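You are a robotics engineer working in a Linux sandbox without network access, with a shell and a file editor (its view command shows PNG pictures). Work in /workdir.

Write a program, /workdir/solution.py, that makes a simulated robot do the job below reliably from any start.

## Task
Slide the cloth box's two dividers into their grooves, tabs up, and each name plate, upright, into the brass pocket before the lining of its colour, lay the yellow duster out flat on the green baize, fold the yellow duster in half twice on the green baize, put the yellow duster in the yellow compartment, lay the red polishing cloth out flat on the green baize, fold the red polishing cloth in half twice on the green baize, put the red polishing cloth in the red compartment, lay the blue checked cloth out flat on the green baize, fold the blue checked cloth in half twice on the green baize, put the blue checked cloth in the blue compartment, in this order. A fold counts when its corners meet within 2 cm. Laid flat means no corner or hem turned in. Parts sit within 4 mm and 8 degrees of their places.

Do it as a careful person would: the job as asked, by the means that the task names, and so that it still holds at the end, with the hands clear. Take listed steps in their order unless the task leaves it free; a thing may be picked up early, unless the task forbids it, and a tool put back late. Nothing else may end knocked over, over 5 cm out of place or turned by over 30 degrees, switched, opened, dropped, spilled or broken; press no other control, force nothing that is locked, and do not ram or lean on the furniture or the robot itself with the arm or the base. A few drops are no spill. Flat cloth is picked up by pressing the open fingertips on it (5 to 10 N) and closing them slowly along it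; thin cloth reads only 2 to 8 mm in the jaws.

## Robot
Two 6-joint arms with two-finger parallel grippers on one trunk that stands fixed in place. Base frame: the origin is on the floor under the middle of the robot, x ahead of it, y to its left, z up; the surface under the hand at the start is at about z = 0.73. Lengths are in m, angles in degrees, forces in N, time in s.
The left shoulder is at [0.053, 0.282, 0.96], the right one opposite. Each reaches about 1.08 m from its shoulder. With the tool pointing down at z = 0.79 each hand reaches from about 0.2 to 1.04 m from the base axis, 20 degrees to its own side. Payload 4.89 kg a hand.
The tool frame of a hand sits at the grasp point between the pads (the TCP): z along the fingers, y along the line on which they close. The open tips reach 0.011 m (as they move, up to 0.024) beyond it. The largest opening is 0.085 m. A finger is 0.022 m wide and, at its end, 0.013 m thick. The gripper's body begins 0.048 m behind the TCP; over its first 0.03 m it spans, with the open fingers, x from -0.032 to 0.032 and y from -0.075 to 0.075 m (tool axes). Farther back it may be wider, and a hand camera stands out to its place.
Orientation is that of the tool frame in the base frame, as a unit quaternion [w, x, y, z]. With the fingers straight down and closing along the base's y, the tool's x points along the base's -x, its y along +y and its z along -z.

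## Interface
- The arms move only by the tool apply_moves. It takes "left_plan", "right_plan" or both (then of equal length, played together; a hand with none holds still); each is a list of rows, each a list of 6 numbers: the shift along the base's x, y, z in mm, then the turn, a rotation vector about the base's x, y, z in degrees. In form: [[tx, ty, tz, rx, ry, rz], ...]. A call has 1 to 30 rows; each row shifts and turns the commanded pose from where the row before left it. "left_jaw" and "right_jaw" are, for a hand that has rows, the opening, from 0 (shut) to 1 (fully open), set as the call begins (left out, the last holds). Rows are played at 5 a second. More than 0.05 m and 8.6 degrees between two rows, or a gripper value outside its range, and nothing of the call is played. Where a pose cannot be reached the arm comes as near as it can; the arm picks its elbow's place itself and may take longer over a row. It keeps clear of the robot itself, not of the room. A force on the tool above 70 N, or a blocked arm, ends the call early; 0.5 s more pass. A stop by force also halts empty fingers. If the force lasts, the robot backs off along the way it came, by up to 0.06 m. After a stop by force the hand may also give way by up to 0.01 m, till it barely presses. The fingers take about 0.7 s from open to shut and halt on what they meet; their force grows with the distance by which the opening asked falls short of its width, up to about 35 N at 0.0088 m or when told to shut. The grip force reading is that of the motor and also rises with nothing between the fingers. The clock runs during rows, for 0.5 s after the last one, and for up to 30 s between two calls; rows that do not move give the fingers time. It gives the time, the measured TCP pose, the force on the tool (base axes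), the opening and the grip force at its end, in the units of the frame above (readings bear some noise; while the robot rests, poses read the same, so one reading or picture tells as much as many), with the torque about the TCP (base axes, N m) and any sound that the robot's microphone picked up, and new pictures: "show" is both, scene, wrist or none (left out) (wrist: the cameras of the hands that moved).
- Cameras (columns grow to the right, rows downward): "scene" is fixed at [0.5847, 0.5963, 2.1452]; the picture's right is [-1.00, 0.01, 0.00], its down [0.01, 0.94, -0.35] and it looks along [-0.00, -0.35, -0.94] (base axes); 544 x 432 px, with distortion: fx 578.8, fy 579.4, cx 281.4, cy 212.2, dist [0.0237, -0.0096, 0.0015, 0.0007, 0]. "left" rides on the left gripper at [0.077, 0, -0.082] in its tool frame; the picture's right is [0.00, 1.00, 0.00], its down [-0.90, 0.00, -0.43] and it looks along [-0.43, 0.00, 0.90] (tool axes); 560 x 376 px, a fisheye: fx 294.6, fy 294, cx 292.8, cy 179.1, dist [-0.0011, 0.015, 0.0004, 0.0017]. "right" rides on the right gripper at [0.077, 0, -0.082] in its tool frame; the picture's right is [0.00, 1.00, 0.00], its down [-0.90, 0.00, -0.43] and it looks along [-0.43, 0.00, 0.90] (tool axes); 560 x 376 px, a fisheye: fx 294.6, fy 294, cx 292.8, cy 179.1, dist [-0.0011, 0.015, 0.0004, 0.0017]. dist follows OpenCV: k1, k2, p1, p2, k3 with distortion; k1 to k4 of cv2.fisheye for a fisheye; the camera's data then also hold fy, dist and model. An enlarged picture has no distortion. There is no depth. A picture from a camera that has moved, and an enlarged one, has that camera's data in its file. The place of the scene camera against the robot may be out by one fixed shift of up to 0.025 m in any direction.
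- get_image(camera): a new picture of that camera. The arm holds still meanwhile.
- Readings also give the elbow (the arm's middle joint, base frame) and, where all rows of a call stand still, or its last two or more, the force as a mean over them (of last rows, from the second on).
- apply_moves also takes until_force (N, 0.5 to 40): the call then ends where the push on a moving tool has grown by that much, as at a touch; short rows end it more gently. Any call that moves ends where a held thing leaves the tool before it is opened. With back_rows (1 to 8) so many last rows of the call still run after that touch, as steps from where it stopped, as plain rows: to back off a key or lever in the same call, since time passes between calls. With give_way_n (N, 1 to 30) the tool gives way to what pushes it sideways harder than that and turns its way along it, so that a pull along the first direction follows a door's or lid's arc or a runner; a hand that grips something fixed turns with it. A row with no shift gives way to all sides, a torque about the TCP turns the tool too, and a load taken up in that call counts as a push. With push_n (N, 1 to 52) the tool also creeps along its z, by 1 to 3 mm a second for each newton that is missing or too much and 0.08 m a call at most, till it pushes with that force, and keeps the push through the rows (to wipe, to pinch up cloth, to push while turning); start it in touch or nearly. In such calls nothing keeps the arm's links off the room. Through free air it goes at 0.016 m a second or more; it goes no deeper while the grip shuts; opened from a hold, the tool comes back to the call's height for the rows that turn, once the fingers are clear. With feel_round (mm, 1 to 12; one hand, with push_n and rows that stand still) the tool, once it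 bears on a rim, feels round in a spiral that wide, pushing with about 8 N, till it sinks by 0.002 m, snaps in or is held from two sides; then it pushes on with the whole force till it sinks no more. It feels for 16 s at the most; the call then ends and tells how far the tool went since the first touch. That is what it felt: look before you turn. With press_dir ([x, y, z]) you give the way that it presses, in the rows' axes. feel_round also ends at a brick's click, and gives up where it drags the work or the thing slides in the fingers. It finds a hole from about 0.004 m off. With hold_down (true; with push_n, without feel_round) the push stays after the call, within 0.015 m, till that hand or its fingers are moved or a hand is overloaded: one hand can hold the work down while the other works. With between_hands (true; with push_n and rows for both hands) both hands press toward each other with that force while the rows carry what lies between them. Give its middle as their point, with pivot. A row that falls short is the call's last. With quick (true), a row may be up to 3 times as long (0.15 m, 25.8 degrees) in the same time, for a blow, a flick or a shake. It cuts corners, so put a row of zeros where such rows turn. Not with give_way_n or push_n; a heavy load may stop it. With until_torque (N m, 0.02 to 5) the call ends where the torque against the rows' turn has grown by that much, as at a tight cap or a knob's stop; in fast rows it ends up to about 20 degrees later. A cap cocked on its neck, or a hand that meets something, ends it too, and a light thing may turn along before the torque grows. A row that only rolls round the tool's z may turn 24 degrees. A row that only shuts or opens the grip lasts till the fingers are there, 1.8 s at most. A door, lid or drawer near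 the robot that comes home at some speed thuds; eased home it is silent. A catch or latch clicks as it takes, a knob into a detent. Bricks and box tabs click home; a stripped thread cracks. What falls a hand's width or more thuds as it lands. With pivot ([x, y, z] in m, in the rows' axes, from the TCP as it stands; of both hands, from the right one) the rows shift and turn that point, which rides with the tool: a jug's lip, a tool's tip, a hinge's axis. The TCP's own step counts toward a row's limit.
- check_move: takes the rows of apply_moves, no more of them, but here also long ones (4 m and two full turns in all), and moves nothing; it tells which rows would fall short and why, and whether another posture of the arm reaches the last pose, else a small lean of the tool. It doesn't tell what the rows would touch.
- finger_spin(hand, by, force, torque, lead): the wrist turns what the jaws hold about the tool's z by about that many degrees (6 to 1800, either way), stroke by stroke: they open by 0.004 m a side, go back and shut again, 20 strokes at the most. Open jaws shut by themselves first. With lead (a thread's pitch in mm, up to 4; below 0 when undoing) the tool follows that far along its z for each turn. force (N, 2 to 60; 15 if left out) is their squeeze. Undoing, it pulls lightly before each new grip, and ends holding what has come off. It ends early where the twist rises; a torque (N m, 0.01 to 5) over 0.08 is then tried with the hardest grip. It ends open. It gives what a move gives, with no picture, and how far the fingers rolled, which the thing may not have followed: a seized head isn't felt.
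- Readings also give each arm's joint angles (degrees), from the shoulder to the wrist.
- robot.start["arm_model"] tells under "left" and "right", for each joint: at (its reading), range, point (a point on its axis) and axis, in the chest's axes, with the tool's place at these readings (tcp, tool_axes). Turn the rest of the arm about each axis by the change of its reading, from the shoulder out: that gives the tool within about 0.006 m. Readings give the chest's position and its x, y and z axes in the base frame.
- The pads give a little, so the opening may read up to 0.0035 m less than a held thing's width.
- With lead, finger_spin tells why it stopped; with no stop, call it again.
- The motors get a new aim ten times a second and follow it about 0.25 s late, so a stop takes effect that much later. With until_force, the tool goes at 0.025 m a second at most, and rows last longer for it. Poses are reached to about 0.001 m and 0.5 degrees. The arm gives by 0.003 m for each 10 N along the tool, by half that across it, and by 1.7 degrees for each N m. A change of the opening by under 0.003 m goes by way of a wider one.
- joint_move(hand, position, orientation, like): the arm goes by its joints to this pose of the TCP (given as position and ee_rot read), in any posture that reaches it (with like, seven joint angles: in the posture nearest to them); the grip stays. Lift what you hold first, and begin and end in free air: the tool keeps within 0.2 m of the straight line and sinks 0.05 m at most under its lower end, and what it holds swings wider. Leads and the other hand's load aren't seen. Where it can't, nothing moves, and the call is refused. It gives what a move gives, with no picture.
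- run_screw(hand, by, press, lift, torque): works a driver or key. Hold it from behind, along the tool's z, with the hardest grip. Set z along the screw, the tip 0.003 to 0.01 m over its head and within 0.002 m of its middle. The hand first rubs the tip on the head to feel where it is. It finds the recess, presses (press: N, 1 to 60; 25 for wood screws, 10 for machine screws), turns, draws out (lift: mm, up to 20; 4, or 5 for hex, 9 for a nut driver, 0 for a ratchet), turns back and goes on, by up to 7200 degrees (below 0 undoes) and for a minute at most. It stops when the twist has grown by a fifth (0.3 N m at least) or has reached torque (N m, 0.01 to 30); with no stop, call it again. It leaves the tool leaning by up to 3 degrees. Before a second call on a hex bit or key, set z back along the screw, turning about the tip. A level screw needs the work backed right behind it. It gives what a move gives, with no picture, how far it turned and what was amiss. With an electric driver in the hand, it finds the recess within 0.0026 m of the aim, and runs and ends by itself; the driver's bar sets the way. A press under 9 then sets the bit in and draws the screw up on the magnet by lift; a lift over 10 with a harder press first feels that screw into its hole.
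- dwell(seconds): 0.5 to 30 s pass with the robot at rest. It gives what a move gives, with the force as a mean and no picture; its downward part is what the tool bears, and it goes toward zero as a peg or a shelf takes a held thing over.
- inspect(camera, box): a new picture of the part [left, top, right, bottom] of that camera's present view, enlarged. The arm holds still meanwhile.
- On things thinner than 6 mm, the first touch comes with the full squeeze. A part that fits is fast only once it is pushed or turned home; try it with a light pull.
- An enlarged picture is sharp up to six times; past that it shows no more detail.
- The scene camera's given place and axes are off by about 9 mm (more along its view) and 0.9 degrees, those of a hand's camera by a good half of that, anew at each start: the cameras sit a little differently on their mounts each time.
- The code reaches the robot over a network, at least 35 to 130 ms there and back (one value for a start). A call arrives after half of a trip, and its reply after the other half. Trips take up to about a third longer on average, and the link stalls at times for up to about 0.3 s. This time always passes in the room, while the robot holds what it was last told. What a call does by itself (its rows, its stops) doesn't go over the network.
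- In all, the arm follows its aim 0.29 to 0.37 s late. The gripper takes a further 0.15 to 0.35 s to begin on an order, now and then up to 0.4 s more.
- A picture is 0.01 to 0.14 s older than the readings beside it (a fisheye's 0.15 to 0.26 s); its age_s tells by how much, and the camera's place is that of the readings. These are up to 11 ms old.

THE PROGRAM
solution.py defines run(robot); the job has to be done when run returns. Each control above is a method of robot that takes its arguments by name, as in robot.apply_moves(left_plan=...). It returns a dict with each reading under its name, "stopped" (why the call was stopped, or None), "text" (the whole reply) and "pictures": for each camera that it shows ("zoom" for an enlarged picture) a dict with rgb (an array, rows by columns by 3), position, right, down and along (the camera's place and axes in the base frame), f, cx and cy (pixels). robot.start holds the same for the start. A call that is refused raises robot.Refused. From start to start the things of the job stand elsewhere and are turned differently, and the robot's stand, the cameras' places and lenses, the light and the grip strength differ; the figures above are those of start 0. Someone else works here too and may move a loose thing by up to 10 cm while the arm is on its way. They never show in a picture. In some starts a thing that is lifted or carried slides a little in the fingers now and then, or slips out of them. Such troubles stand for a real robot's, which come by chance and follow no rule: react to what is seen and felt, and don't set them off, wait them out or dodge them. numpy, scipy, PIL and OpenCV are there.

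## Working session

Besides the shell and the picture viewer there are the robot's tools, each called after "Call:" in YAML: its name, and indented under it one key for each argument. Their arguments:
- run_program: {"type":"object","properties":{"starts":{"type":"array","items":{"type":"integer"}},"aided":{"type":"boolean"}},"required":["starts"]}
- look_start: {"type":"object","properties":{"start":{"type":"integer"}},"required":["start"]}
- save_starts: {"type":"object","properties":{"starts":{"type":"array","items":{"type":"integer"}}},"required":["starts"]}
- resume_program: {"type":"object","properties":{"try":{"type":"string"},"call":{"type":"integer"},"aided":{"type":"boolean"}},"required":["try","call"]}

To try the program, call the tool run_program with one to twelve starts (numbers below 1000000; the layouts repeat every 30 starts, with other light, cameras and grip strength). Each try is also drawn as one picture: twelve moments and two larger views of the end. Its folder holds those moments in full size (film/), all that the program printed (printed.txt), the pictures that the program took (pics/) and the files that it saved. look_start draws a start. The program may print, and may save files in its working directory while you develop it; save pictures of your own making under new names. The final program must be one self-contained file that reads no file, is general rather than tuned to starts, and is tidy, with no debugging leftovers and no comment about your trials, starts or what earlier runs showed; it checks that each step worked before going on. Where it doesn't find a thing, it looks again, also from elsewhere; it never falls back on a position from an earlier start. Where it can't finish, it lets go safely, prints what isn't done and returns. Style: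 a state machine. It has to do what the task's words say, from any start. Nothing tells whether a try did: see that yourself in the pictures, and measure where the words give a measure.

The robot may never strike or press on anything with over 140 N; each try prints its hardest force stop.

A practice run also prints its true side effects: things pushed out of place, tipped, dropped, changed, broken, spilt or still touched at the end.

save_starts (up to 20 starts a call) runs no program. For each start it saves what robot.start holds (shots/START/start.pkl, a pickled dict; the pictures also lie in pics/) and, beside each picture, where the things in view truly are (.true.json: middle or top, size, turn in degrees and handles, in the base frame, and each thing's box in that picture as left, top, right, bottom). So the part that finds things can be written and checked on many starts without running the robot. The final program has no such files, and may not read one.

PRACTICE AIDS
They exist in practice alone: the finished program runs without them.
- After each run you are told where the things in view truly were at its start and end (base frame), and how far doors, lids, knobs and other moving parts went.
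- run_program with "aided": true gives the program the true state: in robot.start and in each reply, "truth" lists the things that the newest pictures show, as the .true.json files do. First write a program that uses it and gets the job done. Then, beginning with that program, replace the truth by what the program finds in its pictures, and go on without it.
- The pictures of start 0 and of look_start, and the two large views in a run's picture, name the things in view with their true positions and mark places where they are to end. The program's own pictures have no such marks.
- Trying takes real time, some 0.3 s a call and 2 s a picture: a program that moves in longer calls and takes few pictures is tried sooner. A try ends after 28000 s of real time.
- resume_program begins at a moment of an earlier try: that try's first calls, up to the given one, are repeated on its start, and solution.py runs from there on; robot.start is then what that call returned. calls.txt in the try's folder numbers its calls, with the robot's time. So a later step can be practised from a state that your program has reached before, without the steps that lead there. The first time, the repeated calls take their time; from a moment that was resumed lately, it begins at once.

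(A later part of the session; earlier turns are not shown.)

Call:
run_program:
  starts: [0,2,3,4,7,9,12,16,19,21,26,28]
  aided: true

```text
start 0: the program ran to its end; ended at 194 s after 128 calls; force stops 0; side effects: none; picture: runs/026_start0/film.png
truly, at the start (base frame, m): cloth box middle [0.885, -0.061, 0.755], turned -91.0 degrees; divider middle [0.816, -0.378, 0.768], turned -88.0 degrees; divider middle [0.818, -0.422, 0.768], turned -88.0 degrees; red name plate middle [0.58, -0.386, 0.766], turned -109.0 degrees; yellow name plate middle [0.625, -0.402, 0.766], turned -109.0 degrees; blue name plate middle [0.535, -0.37, 0.766], turned -109.0 degrees; yellow duster middle [0.57, 0.346, 0.747]; green baize top [0.618, 0.04, 0.73], turned -90.0 degrees; yellow compartment top [0.892, -0.061, 0.736], turned -91.0 degrees; red polishing cloth middle [0.835, 0.399, 0.746]; red compartment top [0.897, 0.115, 0.736], turned -91.0 degrees; blue checked cloth middle [0.592, -0.246, 0.744]; blue compartment top [0.888, -0.237, 0.736], turned -91.0 degrees; plate block middle [0.58, -0.386, 0.74], turned -109.0 degrees; slotted block middle [0.817, -0.4, 0.74], turned -88.0 degrees
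truly, at the end (base frame, m): cloth box middle [0.885, -0.061, 0.755], turned -91.0 degrees; divider middle [0.89, -0.149, 0.769], turned -91.0 degrees; divider middle [0.894, 0.026, 0.769], turned -92.0 degrees; red name plate middle [0.795, 0.116, 0.769], turned -91.0 degrees; yellow name plate middle [0.732, -0.196, 0.732], turned -179.0 degrees; blue name plate middle [0.785, -0.235, 0.769], turned -91.0 degrees; yellow duster middle [0.57, 0.346, 0.747]; green baize top [0.618, 0.04, 0.73], turned -90.0 degrees; yellow compartment top [0.892, -0.061, 0.736], turned -91.0 degrees; red polishing cloth middle [0.835, 0.399, 0.746]; red compartment top [0.896, 0.115, 0.736], turned -91.0 degrees; blue checked cloth middle [0.592, -0.246, 0.744]; blue compartment top [0.887, -0.237, 0.736], turned -91.0 degrees

start 2: the program ran to its end; ended at 229 s after 151 calls; force stops 0; side effects: none; picture: runs/026_start2/film.png
truly, at the start (base frame, m): cloth box middle [0.83, -0.139, 0.755], turned -88.0 degrees; divider middle [0.765, -0.483, 0.768], turned -87.0 degrees; divider middle [0.767, -0.527, 0.768], turned -87.0 degrees; red name plate middle [0.522, -0.473, 0.766], turned -104.0 degrees; yellow name plate middle [0.568, -0.485, 0.766], turned -104.0 degrees; blue name plate middle [0.475, -0.462, 0.766], turned -104.0 degrees; yellow duster middle [0.49, 0.344, 0.746]; green baize top [0.568, -0.06, 0.73], turned -90.0 degrees; yellow compartment top [0.837, -0.139, 0.736], turned -88.0 degrees; red polishing cloth middle [0.8, 0.322, 0.746]; red compartment top [0.83, 0.037, 0.736], turned -88.0 degrees; blue checked cloth middle [0.563, -0.331, 0.746]; blue compartment top [0.845, -0.315, 0.736], turned -88.0 degrees; plate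 block middle [0.522, -0.473, 0.74], turned -104.0 degrees; slotted block middle [0.766, -0.505, 0.74], turned -87.0 degrees
truly, at the end (base frame, m): cloth box middle [0.829, -0.14, 0.755], turned -87.0 degrees; divider middle [0.84, -0.227, 0.769], turned -87.0 degrees; divider middle [0.832, -0.052, 0.769], turned -87.0 degrees; red name plate middle [0.726, 0.032, 0.769], turned -87.0 degrees; yellow name plate middle [0.732, -0.145, 0.769], turned -87.0 degrees; blue name plate middle [0.741, -0.321, 0.769], turned -87.0 degrees; yellow duster middle [0.49, 0.344, 0.746]; green baize top [0.568, -0.06, 0.73], turned -90.0 degrees; yellow compartment top [0.836, -0.14, 0.736], turned -87.0 degrees; red polishing cloth middle [0.8, 0.322, 0.746]; red compartment top [0.828, 0.036, 0.736], turned -87.0 degrees; blue checked cloth middle [0.563, -0.331, 0.746]; blue compartment top [0.844, -0.316, 0.736], turned -87.0 degrees

start 3: the program ran to its end; ended at 237 s after 161 calls; force stops 0; side effects: none; picture: runs/026_start3/film.png
truly, at the start (base frame, m): cloth box middle [0.737, 0.276, 0.755], turned -90.0 degrees; divider middle [0.615, -0.05, 0.768], turned -96.0 degrees; divider middle [0.611, -0.094, 0.768], turned -96.0 degrees; red name plate middle [0.41, -0.113, 0.766], turned -92.0 degrees; yellow name plate middle [0.458, -0.114, 0.766], turned -92.0 degrees; blue name plate middle [0.362, -0.111, 0.766], turned -92.0 degrees; yellow duster middle [0.438, 0.699, 0.744]; green baize top [0.467, 0.34, 0.73], turned -90.0 degrees; yellow compartment top [0.744, 0.276, 0.736], turned -90.0 degrees; red polishing cloth middle [0.695, 0.666, 0.749]; red compartment top [0.745, 0.452, 0.736], turned -90.0 degrees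; blue checked cloth middle [0.478, 0.039, 0.749]; blue compartment top [0.744, 0.1, 0.736], turned -90.0 degrees; slotted block middle [0.613, -0.072, 0.74], turned -96.0 degrees; plate block middle [0.41, -0.113, 0.74], turned -92.0 degrees
truly, at the end (base frame, m): cloth box middle [0.736, 0.276, 0.755], turned -90.0 degrees; divider middle [0.744, 0.364, 0.769], turned -90.0 degrees; divider middle [0.742, 0.188, 0.769], turned -90.0 degrees; red name plate middle [0.64, 0.452, 0.769], turned -90.0 degrees; yellow name plate middle [0.64, 0.276, 0.769], turned -90.0 degrees; blue name plate middle [0.64, 0.101, 0.769], turned -90.0 degrees; yellow duster middle [0.438, 0.699, 0.744]; green baize top [0.467, 0.34, 0.73], turned -90.0 degrees; yellow compartment top [0.743, 0.276, 0.736], turned -90.0 degrees; red polishing cloth middle [0.695, 0.666, 0.749]; red compartment top [0.744, 0.452, 0.736], turned -90.0 degrees; blue checked cloth middle [0.478, 0.039, 0.749]; blue compartment top [0.742, 0.1, 0.736], turned -90.0 degrees; slotted block middle [0.613, -0.072, 0.74], turned -96.0 degrees

start 4: the program ran to its end; ended at 217 s after 143 calls; force stops 0; side effects: none; picture: runs/026_start4/film.png
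truly, at the start (base frame, m): cloth box middle [0.788, 0.026, 0.755], turned -91.0 degrees; divider middle [0.673, -0.308, 0.768], turned -101.0 degrees; divider middle [0.664, -0.351, 0.768], turned -101.0 degrees; red name plate middle [0.452, -0.309, 0.766], turned -79.0 degrees; yellow name plate middle [0.499, -0.3, 0.766], turned -79.0 degrees; blue name plate middle [0.405, -0.318, 0.766], turned -79.0 degrees; yellow duster middle [0.457, 0.5, 0.747]; green baize top [0.517, 0.09, 0.73], turned -90.0 degrees; yellow compartment top [0.794, 0.026, 0.736], turned -91.0 degrees; red polishing cloth middle [0.738, 0.412, 0.746]; red compartment top [0.796, 0.202, 0.736], turned -91.0 degrees; blue checked cloth middle [0.511, -0.19, 0.748]; blue compartment top [0.792, -0.15, 0.736], turned -91.0 degrees; slotted block middle [0.668, -0.33, 0.74], turned -101.0 degrees; plate block middle [0.452, -0.309, 0.74], turned -79.0 degrees
truly, at the end (base frame, m): cloth box middle [0.786, 0.026, 0.755], turned -91.0 degrees; divider middle [0.793, 0.114, 0.769], turned -91.0 degrees; divider middle [0.792, -0.062, 0.769], turned -91.0 degrees; red name plate middle [0.693, 0.203, 0.769], turned -91.0 degrees; yellow name plate middle [0.69, 0.028, 0.769], turned -91.0 degrees; blue name plate middle [0.688, -0.149, 0.769], turned -91.0 degrees; yellow duster middle [0.457, 0.5, 0.747]; green baize top [0.517, 0.09, 0.73], turned -90.0 degrees; yellow compartment top [0.792, 0.026, 0.736], turned -91.0 degrees; red polishing cloth middle [0.738, 0.412, 0.746]; red compartment top [0.795, 0.202, 0.736], turned -91.0 degrees; blue checked cloth middle [0.511, -0.19, 0.748]; blue compartment top [0.79, -0.15, 0.736], turned -91.0 degrees; plate block middle [0.451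, -0.31, 0.74], turned -80.0 degrees; slotted block middle [0.668, -0.33, 0.74], turned -101.0 degrees

start 7: the program ran to its end; ended at 272 s after 179 calls; force stops 0; side effects: none; picture: runs/026_start7/film.png
truly, at the start (base frame, m): cloth box middle [0.906, -0.059, 0.755], turned 91.0 degrees; divider middle [0.808, -0.385, 0.768], turned -91.0 degrees; divider middle [0.808, -0.429, 0.768], turned -91.0 degrees; red name plate middle [0.608, -0.37, 0.766], turned -94.0 degrees; yellow name plate middle [0.656, -0.374, 0.766], turned -94.0 degrees; blue name plate middle [0.56, -0.367, 0.766], turned -94.0 degrees; yellow duster middle [0.623, 0.388, 0.745]; green baize top [0.667, 0.04, 0.73], turned -90.0 degrees; yellow compartment top [0.899, -0.059, 0.736], turned 91.0 degrees; red polishing cloth middle [0.91, 0.385, 0.747]; red compartment top [0.904, -0.235, 0.736], turned 91.0 degrees; blue checked cloth middle [0.654, -0.219, 0.747]; blue compartment top [0.895, 0.117, 0.736], turned 91.0 degrees; plate block middle [0.608, -0.37, 0.74], turned -94.0 degrees; slotted block middle [0.808, -0.407, 0.74], turned -91.0 degrees
truly, at the end (base frame, m): cloth box middle [0.906, -0.06, 0.755], turned 91.0 degrees; divider middle [0.896, 0.028, 0.769], turned -89.0 degrees; divider middle [0.807, -0.419, 0.768], turned -91.0 degrees; red name plate middle [1.006, -0.233, 0.769], turned -89.0 degrees; yellow name plate middle [1.001, -0.058, 0.769], turned -88.0 degrees; blue name plate middle [0.997, 0.118, 0.769], turned -89.0 degrees; yellow duster middle [0.623, 0.388, 0.745]; green baize top [0.667, 0.04, 0.73], turned -90.0 degrees; yellow compartment top [0.899, -0.06, 0.736], turned 91.0 degrees; red polishing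 cloth middle [0.91, 0.385, 0.747]; red compartment top [0.903, -0.236, 0.736], turned 91.0 degrees; blue checked cloth middle [0.654, -0.219, 0.747]; blue compartment top [0.895, 0.116, 0.736], turned 91.0 degrees

start 9: the program ran to its end; ended at 191 s after 133 calls; force stops 0; side effects: none; picture: runs/026_start9/film.png
truly, at the start (base frame, m): cloth box middle [0.844, -0.056, 0.755], turned -90.0 degrees; divider middle [0.742, -0.369, 0.768], turned -92.0 degrees; divider middle [0.74, -0.412, 0.768], turned -92.0 degrees; red name plate middle [0.495, -0.38, 0.766], turned -99.0 degrees; yellow name plate middle [0.542, -0.387, 0.766], turned -99.0 degrees; blue name plate middle [0.447, -0.372, 0.766], turned -99.0 degrees; yellow duster middle [0.547, 0.398, 0.745]; green baize top [0.567, 0.04, 0.73], turned -90.0 degrees; yellow compartment top [0.851, -0.056, 0.736], turned -90.0 degrees; red polishing cloth middle [0.809, 0.426, 0.747]; red compartment top [0.85, 0.12, 0.736], turned -90.0 degrees; blue checked cloth middle [0.559, -0.237, 0.747]; blue compartment top [0.851, -0.232, 0.736], turned -90.0 degrees; plate block middle [0.495, -0.38, 0.74], turned -99.0 degrees; slotted block middle [0.741, -0.39, 0.74], turned -92.0 degrees
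truly, at the end (base frame, m): cloth box middle [0.843, -0.058, 0.755], turned -90.0 degrees; divider middle [0.85, -0.146, 0.769], turned -90.0 degrees; divider middle [0.85, 0.03, 0.769], turned -90.0 degrees; red name plate middle [0.491, -0.379, 0.766], turned -99.0 degrees; yellow name plate middle [0.747, -0.058, 0.769], turned -90.0 degrees; blue name plate middle [0.748, -0.234, 0.769], turned -90.0 degrees; yellow duster middle [0.547, 0.398, 0.745]; green baize top [0.567, 0.04, 0.73], turned -90.0 degrees; yellow compartment top [0.85, -0.058, 0.736], turned -90.0 degrees; red polishing cloth middle [0.809, 0.426, 0.747]; red compartment top [0.849, 0.118, 0.736], turned -90.0 degrees; blue checked cloth middle [0.559, -0.237, 0.747]; blue compartment top [0.85, -0.234, 0.736], turned -90.0 degrees

start 12: the program ran to its end; ended at 188 s after 137 calls; force stops 0; side effects: none; picture: runs/026_start12/film.png
truly, at the start (base frame, m): cloth box middle [0.775, -0.135, 0.755], turned -91.0 degrees; divider middle [0.733, -0.467, 0.768], turned -100.0 degrees; divider middle [0.725, -0.511, 0.768], turned -100.0 degrees; red name plate middle [0.494, -0.454, 0.766], turned -122.0 degrees; yellow name plate middle [0.534, -0.479, 0.766], turned -122.0 degrees; blue name plate middle [0.453, -0.428, 0.766], turned -122.0 degrees; yellow duster middle [0.494, 0.265, 0.745]; green baize top [0.518, -0.06, 0.73], turned -90.0 degrees; yellow compartment top [0.782, -0.135, 0.736], turned -91.0 degrees; red polishing cloth middle [0.787, 0.284, 0.745]; red compartment top [0.785, 0.041, 0.736], turned -91.0 degrees; blue checked cloth middle [0.522, -0.349, 0.745]; blue compartment top [0.778, -0.311, 0.736], turned -91.0 degrees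; plate block middle [0.494, -0.454, 0.74], turned -122.0 degrees; slotted block middle [0.729, -0.489, 0.74], turned -100.0 degrees
truly, at the end (base frame, m): cloth box middle [0.775, -0.134, 0.755], turned -91.0 degrees; divider middle [0.733, -0.465, 0.768], turned -100.0 degrees; divider middle [0.724, -0.516, 0.768], turned -100.0 degrees; red name plate middle [0.683, 0.043, 0.769], turned -91.0 degrees; yellow name plate middle [0.68, -0.133, 0.769], turned -91.0 degrees; blue name plate middle [0.543, -0.091, 0.732], turned -151.0 degrees; yellow duster middle [0.494, 0.265, 0.745]; green baize top [0.518, -0.06, 0.73], turned -90.0 degrees; yellow compartment top [0.782, -0.134, 0.736], turned -91.0 degrees; red polishing cloth middle [0.787, 0.284, 0.745]; red compartment top [0.785, 0.041, 0.736], turned -91.0 degrees; blue checked cloth middle [0.522, -0.349, 0.745]; blue compartment top [0.779, -0.31, 0.736], turned -91.0 degrees; slotted block middle [0.729, -0.491, 0.74], turned -100.0 degrees; plate block middle [0.493, -0.454, 0.74], turned -122.0 degrees

start 16: the program ran to its end; ended at 258 s after 175 calls; force stops 0; side effects: none; picture: runs/026_start16/film.png
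truly, at the start (base frame, m): cloth box middle [0.851, -0.037, 0.755], turned 90.0 degrees; divider middle [0.782, -0.424, 0.768], turned -92.0 degrees; divider middle [0.78, -0.468, 0.768], turned -92.0 degrees; red name plate middle [0.545, -0.385, 0.766], turned -95.0 degrees; yellow name plate middle [0.593, -0.388, 0.766], turned -95.0 degrees; blue name plate middle [0.498, -0.381, 0.766], turned -95.0 degrees; yellow duster middle [0.578, 0.392, 0.748]; green baize top [0.618, -0.01, 0.73], turned -90.0 degrees; yellow compartment top [0.845, -0.037, 0.736], turned 90.0 degrees; red polishing cloth middle [0.847, 0.361, 0.748]; red compartment top [0.844, -0.213, 0.736], turned 90.0 degrees; blue checked cloth middle [0.604, -0.269, 0.747]; blue compartment top [0.845, 0.139, 0.736], turned 90.0 degrees; slotted block middle [0.781, -0.446, 0.74], turned -92.0 degrees; plate block middle [0.545, -0.385, 0.74], turned -95.0 degrees
truly, at the end (base frame, m): cloth box middle [0.851, -0.037, 0.755], turned 90.0 degrees; divider middle [0.844, 0.05, 0.769], turned -90.0 degrees; divider middle [0.844, -0.125, 0.769], turned -90.0 degrees; red name plate middle [0.947, -0.214, 0.769], turned -90.0 degrees; yellow name plate middle [0.593, -0.388, 0.766], turned -95.0 degrees; blue name plate middle [0.58, -0.033, 0.732], turned -146.0 degrees; yellow duster middle [0.578, 0.392, 0.748]; green baize top [0.618, -0.01, 0.73], turned -90.0 degrees; yellow compartment top [0.845, -0.037, 0.736], turned 90.0 degrees; red polishing cloth middle [0.847, 0.361, 0.748]; red compartment top [0.844, -0.213, 0.736], turned 90.0 degrees; blue checked cloth middle [0.604, -0.269, 0.747]; blue compartment top [0.845, 0.139, 0.736], turned 90.0 degrees

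start 19: the program ran to its end; ended at 237 s after 159 calls; force stops 0; side effects: none; picture: runs/026_start19/film.png
truly, at the start (base frame, m): cloth box middle [0.93, -0.136, 0.755], turned -89.0 degrees; divider middle [0.881, -0.455, 0.768], turned -97.0 degrees; divider middle [0.875, -0.498, 0.768], turned -97.0 degrees; red name plate middle [0.632, -0.492, 0.766], turned -68.0 degrees; yellow name plate middle [0.677, -0.474, 0.766], turned -68.0 degrees; blue name plate middle [0.588, -0.51, 0.766], turned -68.0 degrees; yellow duster middle [0.639, 0.279, 0.748]; green baize top [0.668, -0.06, 0.73], turned -90.0 degrees; yellow compartment top [0.937, -0.136, 0.736], turned -89.0 degrees; red polishing cloth middle [0.909, 0.285, 0.746]; red compartment top [0.934, 0.04, 0.736], turned -89.0 degrees; blue checked cloth middle [0.696, -0.344, 0.745]; blue compartment top [0.941, -0.312, 0.736], turned -89.0 degrees; plate block middle [0.632, -0.492, 0.74], turned -68.0 degrees; slotted block middle [0.878, -0.476, 0.74], turned -97.0 degrees
truly, at the end (base frame, m): cloth box middle [0.93, -0.137, 0.755], turned -89.0 degrees; divider middle [0.935, -0.049, 0.769], turned -89.0 degrees; divider middle [0.939, -0.225, 0.769], turned -88.0 degrees; red name plate middle [0.83, 0.037, 0.769], turned -89.0 degrees; yellow name plate middle [0.834, -0.14, 0.769], turned -89.0 degrees; blue name plate middle [0.839, -0.316, 0.769], turned -89.0 degrees; yellow duster middle [0.639, 0.279, 0.748]; green baize top [0.668, -0.06, 0.73], turned -90.0 degrees; yellow compartment top [0.936, -0.137, 0.736], turned -89.0 degrees; red polishing cloth middle [0.909, 0.285, 0.746]; red compartment top [0.932, 0.039, 0.736], turned -89.0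 degrees; blue checked cloth middle [0.696, -0.344, 0.745]; blue compartment top [0.94, -0.313, 0.736], turned -89.0 degrees

start 21: the program ran to its end; ended at 274 s after 187 calls; force stops 0; side effects: none; picture: runs/026_start21/film.png
truly, at the start (base frame, m): cloth box middle [0.882, -0.029, 0.755], turned -92.0 degrees; divider middle [0.812, -0.336, 0.768], turned -91.0 degrees; divider middle [0.812, -0.38, 0.768], turned -91.0 degrees; red name plate middle [0.567, -0.383, 0.766], turned -63.0 degrees; yellow name plate middle [0.609, -0.361, 0.766], turned -63.0 degrees; blue name plate middle [0.524, -0.405, 0.766], turned -63.0 degrees; yellow duster middle [0.589, 0.404, 0.744]; green baize top [0.618, 0.04, 0.73], turned -90.0 degrees; yellow compartment top [0.888, -0.029, 0.736], turned -92.0 degrees; red polishing cloth middle [0.862, 0.422, 0.745]; red compartment top [0.893, 0.147, 0.736], turned -92.0 degrees; blue checked cloth middle [0.59, -0.245, 0.749]; blue compartment top [0.884, -0.205, 0.736], turned -92.0 degrees; plate block middle [0.567, -0.383, 0.74], turned -63.0 degrees
truly, at the end (base frame, m): cloth box middle [0.88, -0.029, 0.755], turned -92.0 degrees; divider middle [0.889, 0.058, 0.769], turned -92.0 degrees; divider middle [0.884, -0.117, 0.769], turned -92.0 degrees; red name plate middle [0.789, 0.149, 0.769], turned -92.0 degrees; yellow name plate middle [0.784, -0.026, 0.769], turned -92.0 degrees; blue name plate middle [0.779, -0.202, 0.769], turned -92.0 degrees; yellow duster middle [0.589, 0.404, 0.744]; green baize top [0.618, 0.04, 0.73], turned -90.0 degrees; yellow compartment top [0.886, -0.029, 0.736], turned -92.0 degrees; red polishing cloth middle [0.862, 0.422, 0.745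]; red compartment top [0.892, 0.147, 0.736], turned -92.0 degrees; blue checked cloth middle [0.59, -0.245, 0.749]; blue compartment top [0.881, -0.205, 0.736], turned -92.0 degrees

start 26: the program ran to its end; ended at 193 s after 131 calls; force stops 0; side effects: none; picture: runs/026_start26/film.png
truly, at the start (base frame, m): cloth box middle [0.828, -0.334, 0.755], turned -93.0 degrees; divider middle [0.751, -0.679, 0.768], turned -93.0 degrees; divider middle [0.748, -0.723, 0.768], turned -93.0 degrees; red name plate middle [0.523, -0.661, 0.766], turned -62.0 degrees; yellow name plate middle [0.566, -0.639, 0.766], turned -62.0 degrees; blue name plate middle [0.481, -0.683, 0.766], turned -62.0 degrees; yellow duster middle [0.501, 0.082, 0.745]; green baize top [0.568, -0.26, 0.73], turned -90.0 degrees; yellow compartment top [0.835, -0.334, 0.736], turned -93.0 degrees; red polishing cloth middle [0.797, 0.087, 0.744]; red compartment top [0.844, -0.159, 0.736], turned -93.0 degrees; blue checked cloth middle [0.578, -0.532, 0.748]; blue compartment top [0.826, -0.51, 0.736], turned -93.0 degrees; plate block middle [0.523, -0.661, 0.74], turned -62.0 degrees; slotted block middle [0.75, -0.701, 0.74], turned -93.0 degrees
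truly, at the end (base frame, m): cloth box middle [0.827, -0.336, 0.755], turned -93.0 degrees; divider middle [0.838, -0.249, 0.769], turned -93.0 degrees; divider middle [0.83, -0.425, 0.769], turned -93.0 degrees; red name plate middle [0.74, -0.155, 0.769], turned -93.0 degrees; yellow name plate middle [0.731, -0.331, 0.769], turned -92.0 degrees; blue name plate middle [0.478, -0.686, 0.766], turned -61.0 degrees; yellow duster middle [0.501, 0.082, 0.745]; green baize top [0.568, -0.26, 0.73], turned -90.0 degrees; yellow compartment top [0.833, -0.336, 0.736], turned -93.0 degrees; red polishing cloth middle [0.797, 0.087, 0.744]; red compartment top [0.842, -0.16, 0.736], turned -93.0 degrees; blue checked cloth middle [0.578, -0.532, 0.748]; blue compartment top [0.825, -0.512, 0.736], turned -93.0 degrees

start 28: the program ran to its end; ended at 201 s after 137 calls; force stops 0; side effects: none; picture: runs/026_start28/film.png
truly, at the start (base frame, m): cloth box middle [0.76, -0.083, 0.755], turned -84.0 degrees; divider middle [0.736, -0.43, 0.768], turned -91.0 degrees; divider middle [0.735, -0.474, 0.768], turned -91.0 degrees; red name plate middle [0.54, -0.439, 0.766], turned -96.0 degrees; yellow name plate middle [0.588, -0.444, 0.766], turned -96.0 degrees; blue name plate middle [0.492, -0.434, 0.766], turned -96.0 degrees; yellow duster middle [0.484, 0.405, 0.745]; green baize top [0.517, -0.01, 0.73], turned -90.0 degrees; yellow compartment top [0.767, -0.082, 0.736], turned -84.0 degrees; red polishing cloth middle [0.74, 0.354, 0.746]; red compartment top [0.748, 0.093, 0.736], turned -84.0 degrees; blue checked cloth middle [0.504, -0.269, 0.747]; blue compartment top [0.787, -0.257, 0.736], turned -84.0 degrees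; plate block middle [0.54, -0.439, 0.74], turned -96.0 degrees; slotted block middle [0.736, -0.452, 0.74], turned -91.0 degrees
truly, at the end (base frame, m): cloth box middle [0.76, -0.083, 0.755], turned -84.0 degrees; divider middle [0.757, 0.005, 0.769], turned -84.0 degrees; divider middle [0.776, -0.17, 0.769], turned -84.0 degrees; red name plate middle [0.646, 0.081, 0.769], turned -84.0 degrees; yellow name plate middle [0.665, -0.094, 0.769], turned -84.0 degrees; blue name plate middle [0.685, -0.269, 0.769], turned -84.0 degrees; yellow duster middle [0.484, 0.405, 0.745]; green baize top [0.517, -0.01, 0.73], turned -90.0 degrees; yellow compartment top [0.767, -0.082, 0.736], turned -84.0 degrees; red polishing cloth middle [0.74, 0.354, 0.746]; red compartment top [0.747, 0.093, 0.736], turned -84.0 degrees; blue checked cloth middle [0.504, -0.269, 0.747]; blue compartment top [0.786, -0.257, 0.736], turned -84.0 degrees
```

```bash
cd /workdir; for s in 0 2 3 4 7 9 12 16 19 21 26 28; do echo "== $s"; grep -hE "TROUBLE|SEATED|FAILED|left the tool|inserted" runs/026_start$s/log.txt | sed -E 's/ mv .*(w[0-9.]+).*(\[.*left the tool).*/ \1 LEFT/' | cut -c1-150; done
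```

```text
== 0
[c29 t46 r57] inserted divider 1 True -0.003 -0.0001801209391140146 [ 0.0007  0.0001 -0.0002]
[c34 t54 r63] SEATED divider 1 0 -0.0007848839557828002
[c53 t84 r91] inserted divider 2 True -0.003 0.0008181560319366898 [0.0007 0.0006 0.0008]
[c58 t91 r97] SEATED divider 2 0 -0.000873569472422675
[c70 t110 r115]   w0.0 LEFT
[c70 t110 r115] TROUBLE yellow name plate the right hand did not get where it was sent
[c92 t145 r147] inserted red name plate True 0.01 0.01143800212041246 [-0.      0.0001  0.0114]
[c97 t152 r152] SEATED red name plate 0 -0.0013581892004420615
[c116 t182 r180] inserted blue name plate True 0.01 0.01015829286056702 [-0.0001  0.0003  0.0102]
[c121 t190 r184] SEATED blue name plate 0 -0.0008314832235717384
== 2
[c29 t44 r56] inserted divider 1 True -0.003 0.00021568923801684736 [ 0.0001 -0.0001  0.0002]
[c34 t52 r61] SEATED divider 1 0 -0.0007225872997937977
[c53 t79 r88] inserted divider 2 True -0.003 -0.0002841517493598067 [-0.0002 -0.     -0.0003]
[c58 t86 r94] SEATED divider 2 0 -0.000822562420926598
[c76 t117 r124] inserted yellow name plate False 0.01 0.018102748994356155 [0.0009 0.0004 0.0181]
[c91 t141 r148] inserted yellow name plate True 0.01 0.0102316557351253 [ 0.0001 -0.0003  0.0102]
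[c96 t148 r153] SEATED yellow name plate 1 -0.0009082294344585629
[c115 t180 r183] inserted red name plate True 0.01 0.010066851967899804 [0.0004 0.0005 0.0101]
[c120 t188 r188] SEATED red name plate 0 -0.0008318860145749563
[c139 t218 r221] inserted blue name plate True 0.01 0.009746247819889087 [0.0008 0.0001 0.0097]
[c144 t225 r226] SEATED blue name plate 0 -0.0009636769738990969
== 3
[c28 t42 r48] inserted divider 1 False -0.003 0.04170790940863833 [0.0011 0.0005 0.0417]
[c43 t68 r80] inserted divider 1 True -0.003 0.0002549434658984939 [ 0.0006 -0.0004  0.0003]
[c48 t75 r85] SEATED divider 1 1 -0.0007657181006558433
[c67 t106 r117] inserted divider 2 True -0.003 -0.0007846232081908378 [-0.0004  0.0001 -0.0008]
[c72 t114 r122] SEATED divider 2 0 -0.0007999999999999119
[c91 t146 r153] inserted yellow name plate True 0.01 0.010158855819780044 [-0.0002 -0.0008  0.0102]
[c96 t154 r159] SEATED yellow name plate 0 -0.00087055758836041
[c115 t187 r192] inserted red name plate True 0.01 0.010161162757800213 [ 0.0006 -0.0004  0.0102]
[c120 t195 r196] SEATED red name plate 0 -0.0007647078977998101
[c139 t225 r228] inserted blue name plate True 0.01 0.009057626163029409 [ 0.     -0.      0.0091]
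[c144 t232 r233] SEATED blue name plate 0 -0.000904033443130059
== 4
[c29 t46 r52] inserted divider 1 True -0.003 0.0021980849454407148 [-0.0005  0.0003  0.0022]
[c34 t54 r58] SEATED divider 1 0 -0.0007202429919198616
[c53 t84 r88] inserted divider 2 True -0.003 0.0001187874696223501 [0.0005 0.0005 0.0001]
[c58 t92 r94] SEATED divider 2 0 -0.0007478770595586992
[c77 t123 r124] inserted yellow name plate True 0.01 0.010454162554954016 [ 0.0003 -0.0001  0.0105]
[c82 t131 r129] SEATED yellow name plate 0 -0.0006312272477894121
[c101 t164 r161] inserted red name plate True 0.01 0.010360990729140429 [-0.0001 -0.0001  0.0104]
[c106 t172 r167] SEATED red name plate 0 -0.0006677277733616593
[c125 t204 r200] inserted blue name plate True 0.01 0.009560227864513049 [ 0.0002 -0.0003  0.0096]
[c130 t212 r206] SEATED blue name plate 0 -0.0005706746538569618
== 7
[c19 t27 r38] TROUBLE divider 1 the hand met something on its way down to the divider 1
[c41 t58 r71] inserted divider 2 True -0.003 0.023208712127923636 [-0.0004  0.0009  0.0232]
[c67 t98 r115] inserted divider 2 True -0.003 0.0003007566673763895 [-0.0003  0.0001  0.0003]
[c72 t106 r121] SEATED divider 2 1 -0.0006206018736019114
[c96 t146 r155] inserted yellow name plate True 0.009000000000000001 0.008705851648684537 [-0.0004  0.      0.0087]
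[c101 t154 r161] SEATED yellow name plate 0 -0.0008667168163858374
[c121 t186 r191] inserted red name plate False 0.01 0.02058292190444977 [-0.0001  0.0044  0.0206]
[c136 t211 r221] inserted red name plate True 0.009000000000000001 0.007441270808849043 [-0.0008  0.0004  0.0074]
[c141 t219 r226] SEATED red name plate 1 -0.0009895834959188221
[c165 t258 r258] inserted blue name plate True 0.01 0.00928934690500327 [ 0.0004 -0.0002  0.0093]
[c170 t266 r263] SEATED blue name plate 0 -0.0012854406217845948
== 9
[c34 t49 r66] inserted divider 1 True -0.003 0.0010961415985398792 [ 0.0011 -0.0003  0.0011]
[c39 t57 r71] SEATED divider 1 0 -0.0007469722380839539
[c58 t86 r102] inserted divider 2 True -0.003 0.004215493821692173 [ 0.0003 -0.0005  0.0042]
[c63 t93 r106] SEATED divider 2 0 -0.0008259733874966813
[c82 t122 r135] inserted yellow name plate True 0.01 0.008260545340310399 [-0.0003 -0.0007  0.0083]
[c87 t130 r140] SEATED yellow name plate 0 -0.0008319336968360957
[c99 t146 r156]   w0.1 LEFT
[c99 t146 r156] TROUBLE red name plate the right hand did not get where it was sent
[c121 t179 r187] inserted blue name plate True 0.01 0.010359524395399555 [ 0.0001 -0.0004  0.0104]
[c126 t186 r192] SEATED blue name plate 0 -0.0005367218219899383
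== 12
[c42 t59 r69] TROUBLE divider 1 the hand met something on its way down to the divider 1
[c54 t73 r85] TROUBLE divider 2 the hand met something on its way down to the divider 2
[c76 t105 r116] inserted yellow name plate True 0.01 0.009959608157780298 [ 0.0003 -0.0002  0.01  ]
[c81 t112 r121] SEATED yellow name plate 0 -0.0009014836998016973
[c100 t142 r147] inserted red name plate True 0.01 0.010260876232225824 [-0.     -0.      0.0103]
[c105 t149 r152] SEATED red name plate 0 -0.0008338711959473555
[c124 t176 r179] inserted blue name plate True 0.01 0.013752809105731623 [ 0.0002 -0.0004  0.0138]
[c127 t181 r184]   w0.0 LEFT
[c127 t181 r184] TROUBLE blue name plate the right hand did not get where it was sent
== 16
[c29 t42 r55] inserted divider 1 True -0.003 0.000619207525789589 [-0.0002  0.0002  0.0006]
[c34 t50 r60] SEATED divider 1 0 -0.000769786778496595
[c58 t87 r98] inserted divider 2 True -0.003 -0.0009932435689834485 [-0.0002 -0.0004 -0.001 ]
[c63 t95 r103] SEATED divider 2 0 -0.0004729096339118888
[c69 t101 r111] TROUBLE yellow name plate the plate block has been moved
[c92 t134 r148] inserted red name plate False 0.01 0.023567594616205723 [0.0003 0.0059 0.0236]
[c107 t159 r173] inserted red name plate True 0.01 0.010289727725071529 [0.0002 0.     0.0103]
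[c112 t167 r178] SEATED red name plate 1 -0.0014935802338447157
[c132 t200 r210] inserted blue name plate False 0.01 0.023998124518665453 [ 0.0028 -0.005   0.024 ]
[c143 t218 r230] inserted blue name plate False 0.01 0.02430720910744044 [ 0.0019 -0.0038  0.0243]
[c154 t235 r252] inserted blue name plate False 0.01 0.024102665654919364 [ 0.0032 -0.006   0.0241]
[c156 t237 r255] FAILED to seat
== 19
[c29 t42 r58] inserted divider 1 True -0.003 0.0015085462097051971 [ 0.0002 -0.0002  0.0015]
[c34 t50 r63] SEATED divider 1 0 -0.0005348710694702552
[c53 t79 r92] inserted divider 2 True -0.003 0.0006885449593606596 [ 0.0002 -0.0001  0.0007]
[c58 t86 r97] SEATED divider 2 0 -0.0005904834755234845
[c73 t108 r119] inserted yellow name plate False 0.01 0.024680665530281587 [0.002  0.0044 0.0247]
[c84 t126 r140] inserted yellow name plate False 0.01 0.02266929577325849 [0.0011 0.005  0.0227]
[c99 t152 r167] inserted yellow name plate True 0.01 0.009358557795592692 [0.0002 0.0004 0.0094]
[c104 t159 r171] SEATED yellow name plate 2 -0.000728124163769106
[c123 t190 r200] inserted red name plate True 0.01 0.009150625658362554 [-0.0004  0.0003  0.0092]
[c128 t197 r205] SEATED red name plate 0 -0.0006963093699374756
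[c147 t226 r234] inserted blue name plate True 0.01 0.009658654243109632 [0.0002 0.0003 0.0097]
[c152 t233 r239] SEATED blue name plate 0 -0.0006338508583803026
== 21
[c52 t77 r87] inserted divider 1 True -0.003 -0.001279631439645379 [ 0.0004 -0.0008 -0.0013]
[c57 t84 r92] SEATED divider 1 0 -0.0008452381324455249
[c75 t110 r119] inserted divider 2 False -0.003 0.040019090497466214 [ 0.0008 -0.0003  0.04  ]
[c90 t134 r146] inserted divider 2 True -0.003 -0.0008457084790438607 [ 0.0002 -0.0002 -0.0008]
[c95 t142 r151] SEATED divider 2 1 -0.000880384508367138
[c114 t170 r180] inserted yellow name plate True 0.01 0.010161335872497679 [0.0001 0.0002 0.0102]
[c119 t177 r185] SEATED yellow name plate 0 -0.0009700210483749583
[c138 t209 r217] inserted red name plate True 0.01 0.010600613565980188 [ 0.     -0.0004  0.0106]
[c143 t216 r222] SEATED red name plate 0 -0.000847386726221977
[c158 t238 r245] inserted blue name plate False 0.01 0.023480614462147775 [-0.0028  0.0046  0.0235]
[c173 t262 r273] inserted blue name plate True 0.01 0.009899222160406729 [0.0003 0.0003 0.0099]
[c178 t270 r279] SEATED blue name plate 1 -0.0006999999999999229
== 26
[c29 t43 r48] inserted divider 1 True -0.003 0.0030245657039290608 [ 0.0007 -0.0001  0.003 ]
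[c34 t50 r54] SEATED divider 1 0 -0.0006704095984917391
[c53 t79 r85] inserted divider 2 True -0.003 0.0006244646630776396 [0.001  0.0001 0.0006]
[c58 t87 r91] SEATED divider 2 0 -0.0008377053067228912
[c77 t117 r120] inserted yellow name plate True 0.01 0.009958203822099443 [0.0007 0.0007 0.01  ]
[c82 t124 r125] SEATED yellow name plate 0 -0.0007338398793620415
[c97 t148 r151] inserted red name plate False 0.01 0.026045217950622646 [0.0009 0.003  0.026 ]
[c112 t174 r179] inserted red name plate True 0.006000000000000001 0.00607181433211601 [-0.0004  0.0002  0.0061]
[c117 t182 r183] SEATED red name plate 1 -0.0006971250756280245
[c121 t186 r190] TROUBLE blue name plate <<run_path>.Part object at 0x7fbc69dd5350>
== 28
[c29 t42 r60] inserted divider 1 True -0.003 0.0035167729315656038 [0.0004 0.0002 0.0035]
[c34 t49 r64] SEATED divider 1 0 -0.00044762374005591354
[c53 t78 r95] inserted divider 2 True -0.003 -8.437516360271236e-05 [-0.0005 -0.0004 -0.0001]
[c58 t86 r100] SEATED divider 2 0 -0.0004542500655726478
[c77 t115 r128] inserted yellow name plate True 0.01 0.009559280383282798 [ 0.0007 -0.0003  0.0096]
[c82 t122 r134] SEATED yellow name plate 0 -0.000500000000000056
[c101 t153 r165] inserted red name plate True 0.01 0.009854894378067969 [ 0.     -0.0002  0.0099]
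[c106 t161 r170] SEATED red name plate 0 -0.0003655181091093418
[c125 t190 r197] inserted blue name plate True 0.01 0.009558990438898074 [ 0.0003 -0.0002  0.0096]
[c130 t197 r202] SEATED blue name plate 0 -0.000333998329301477
```

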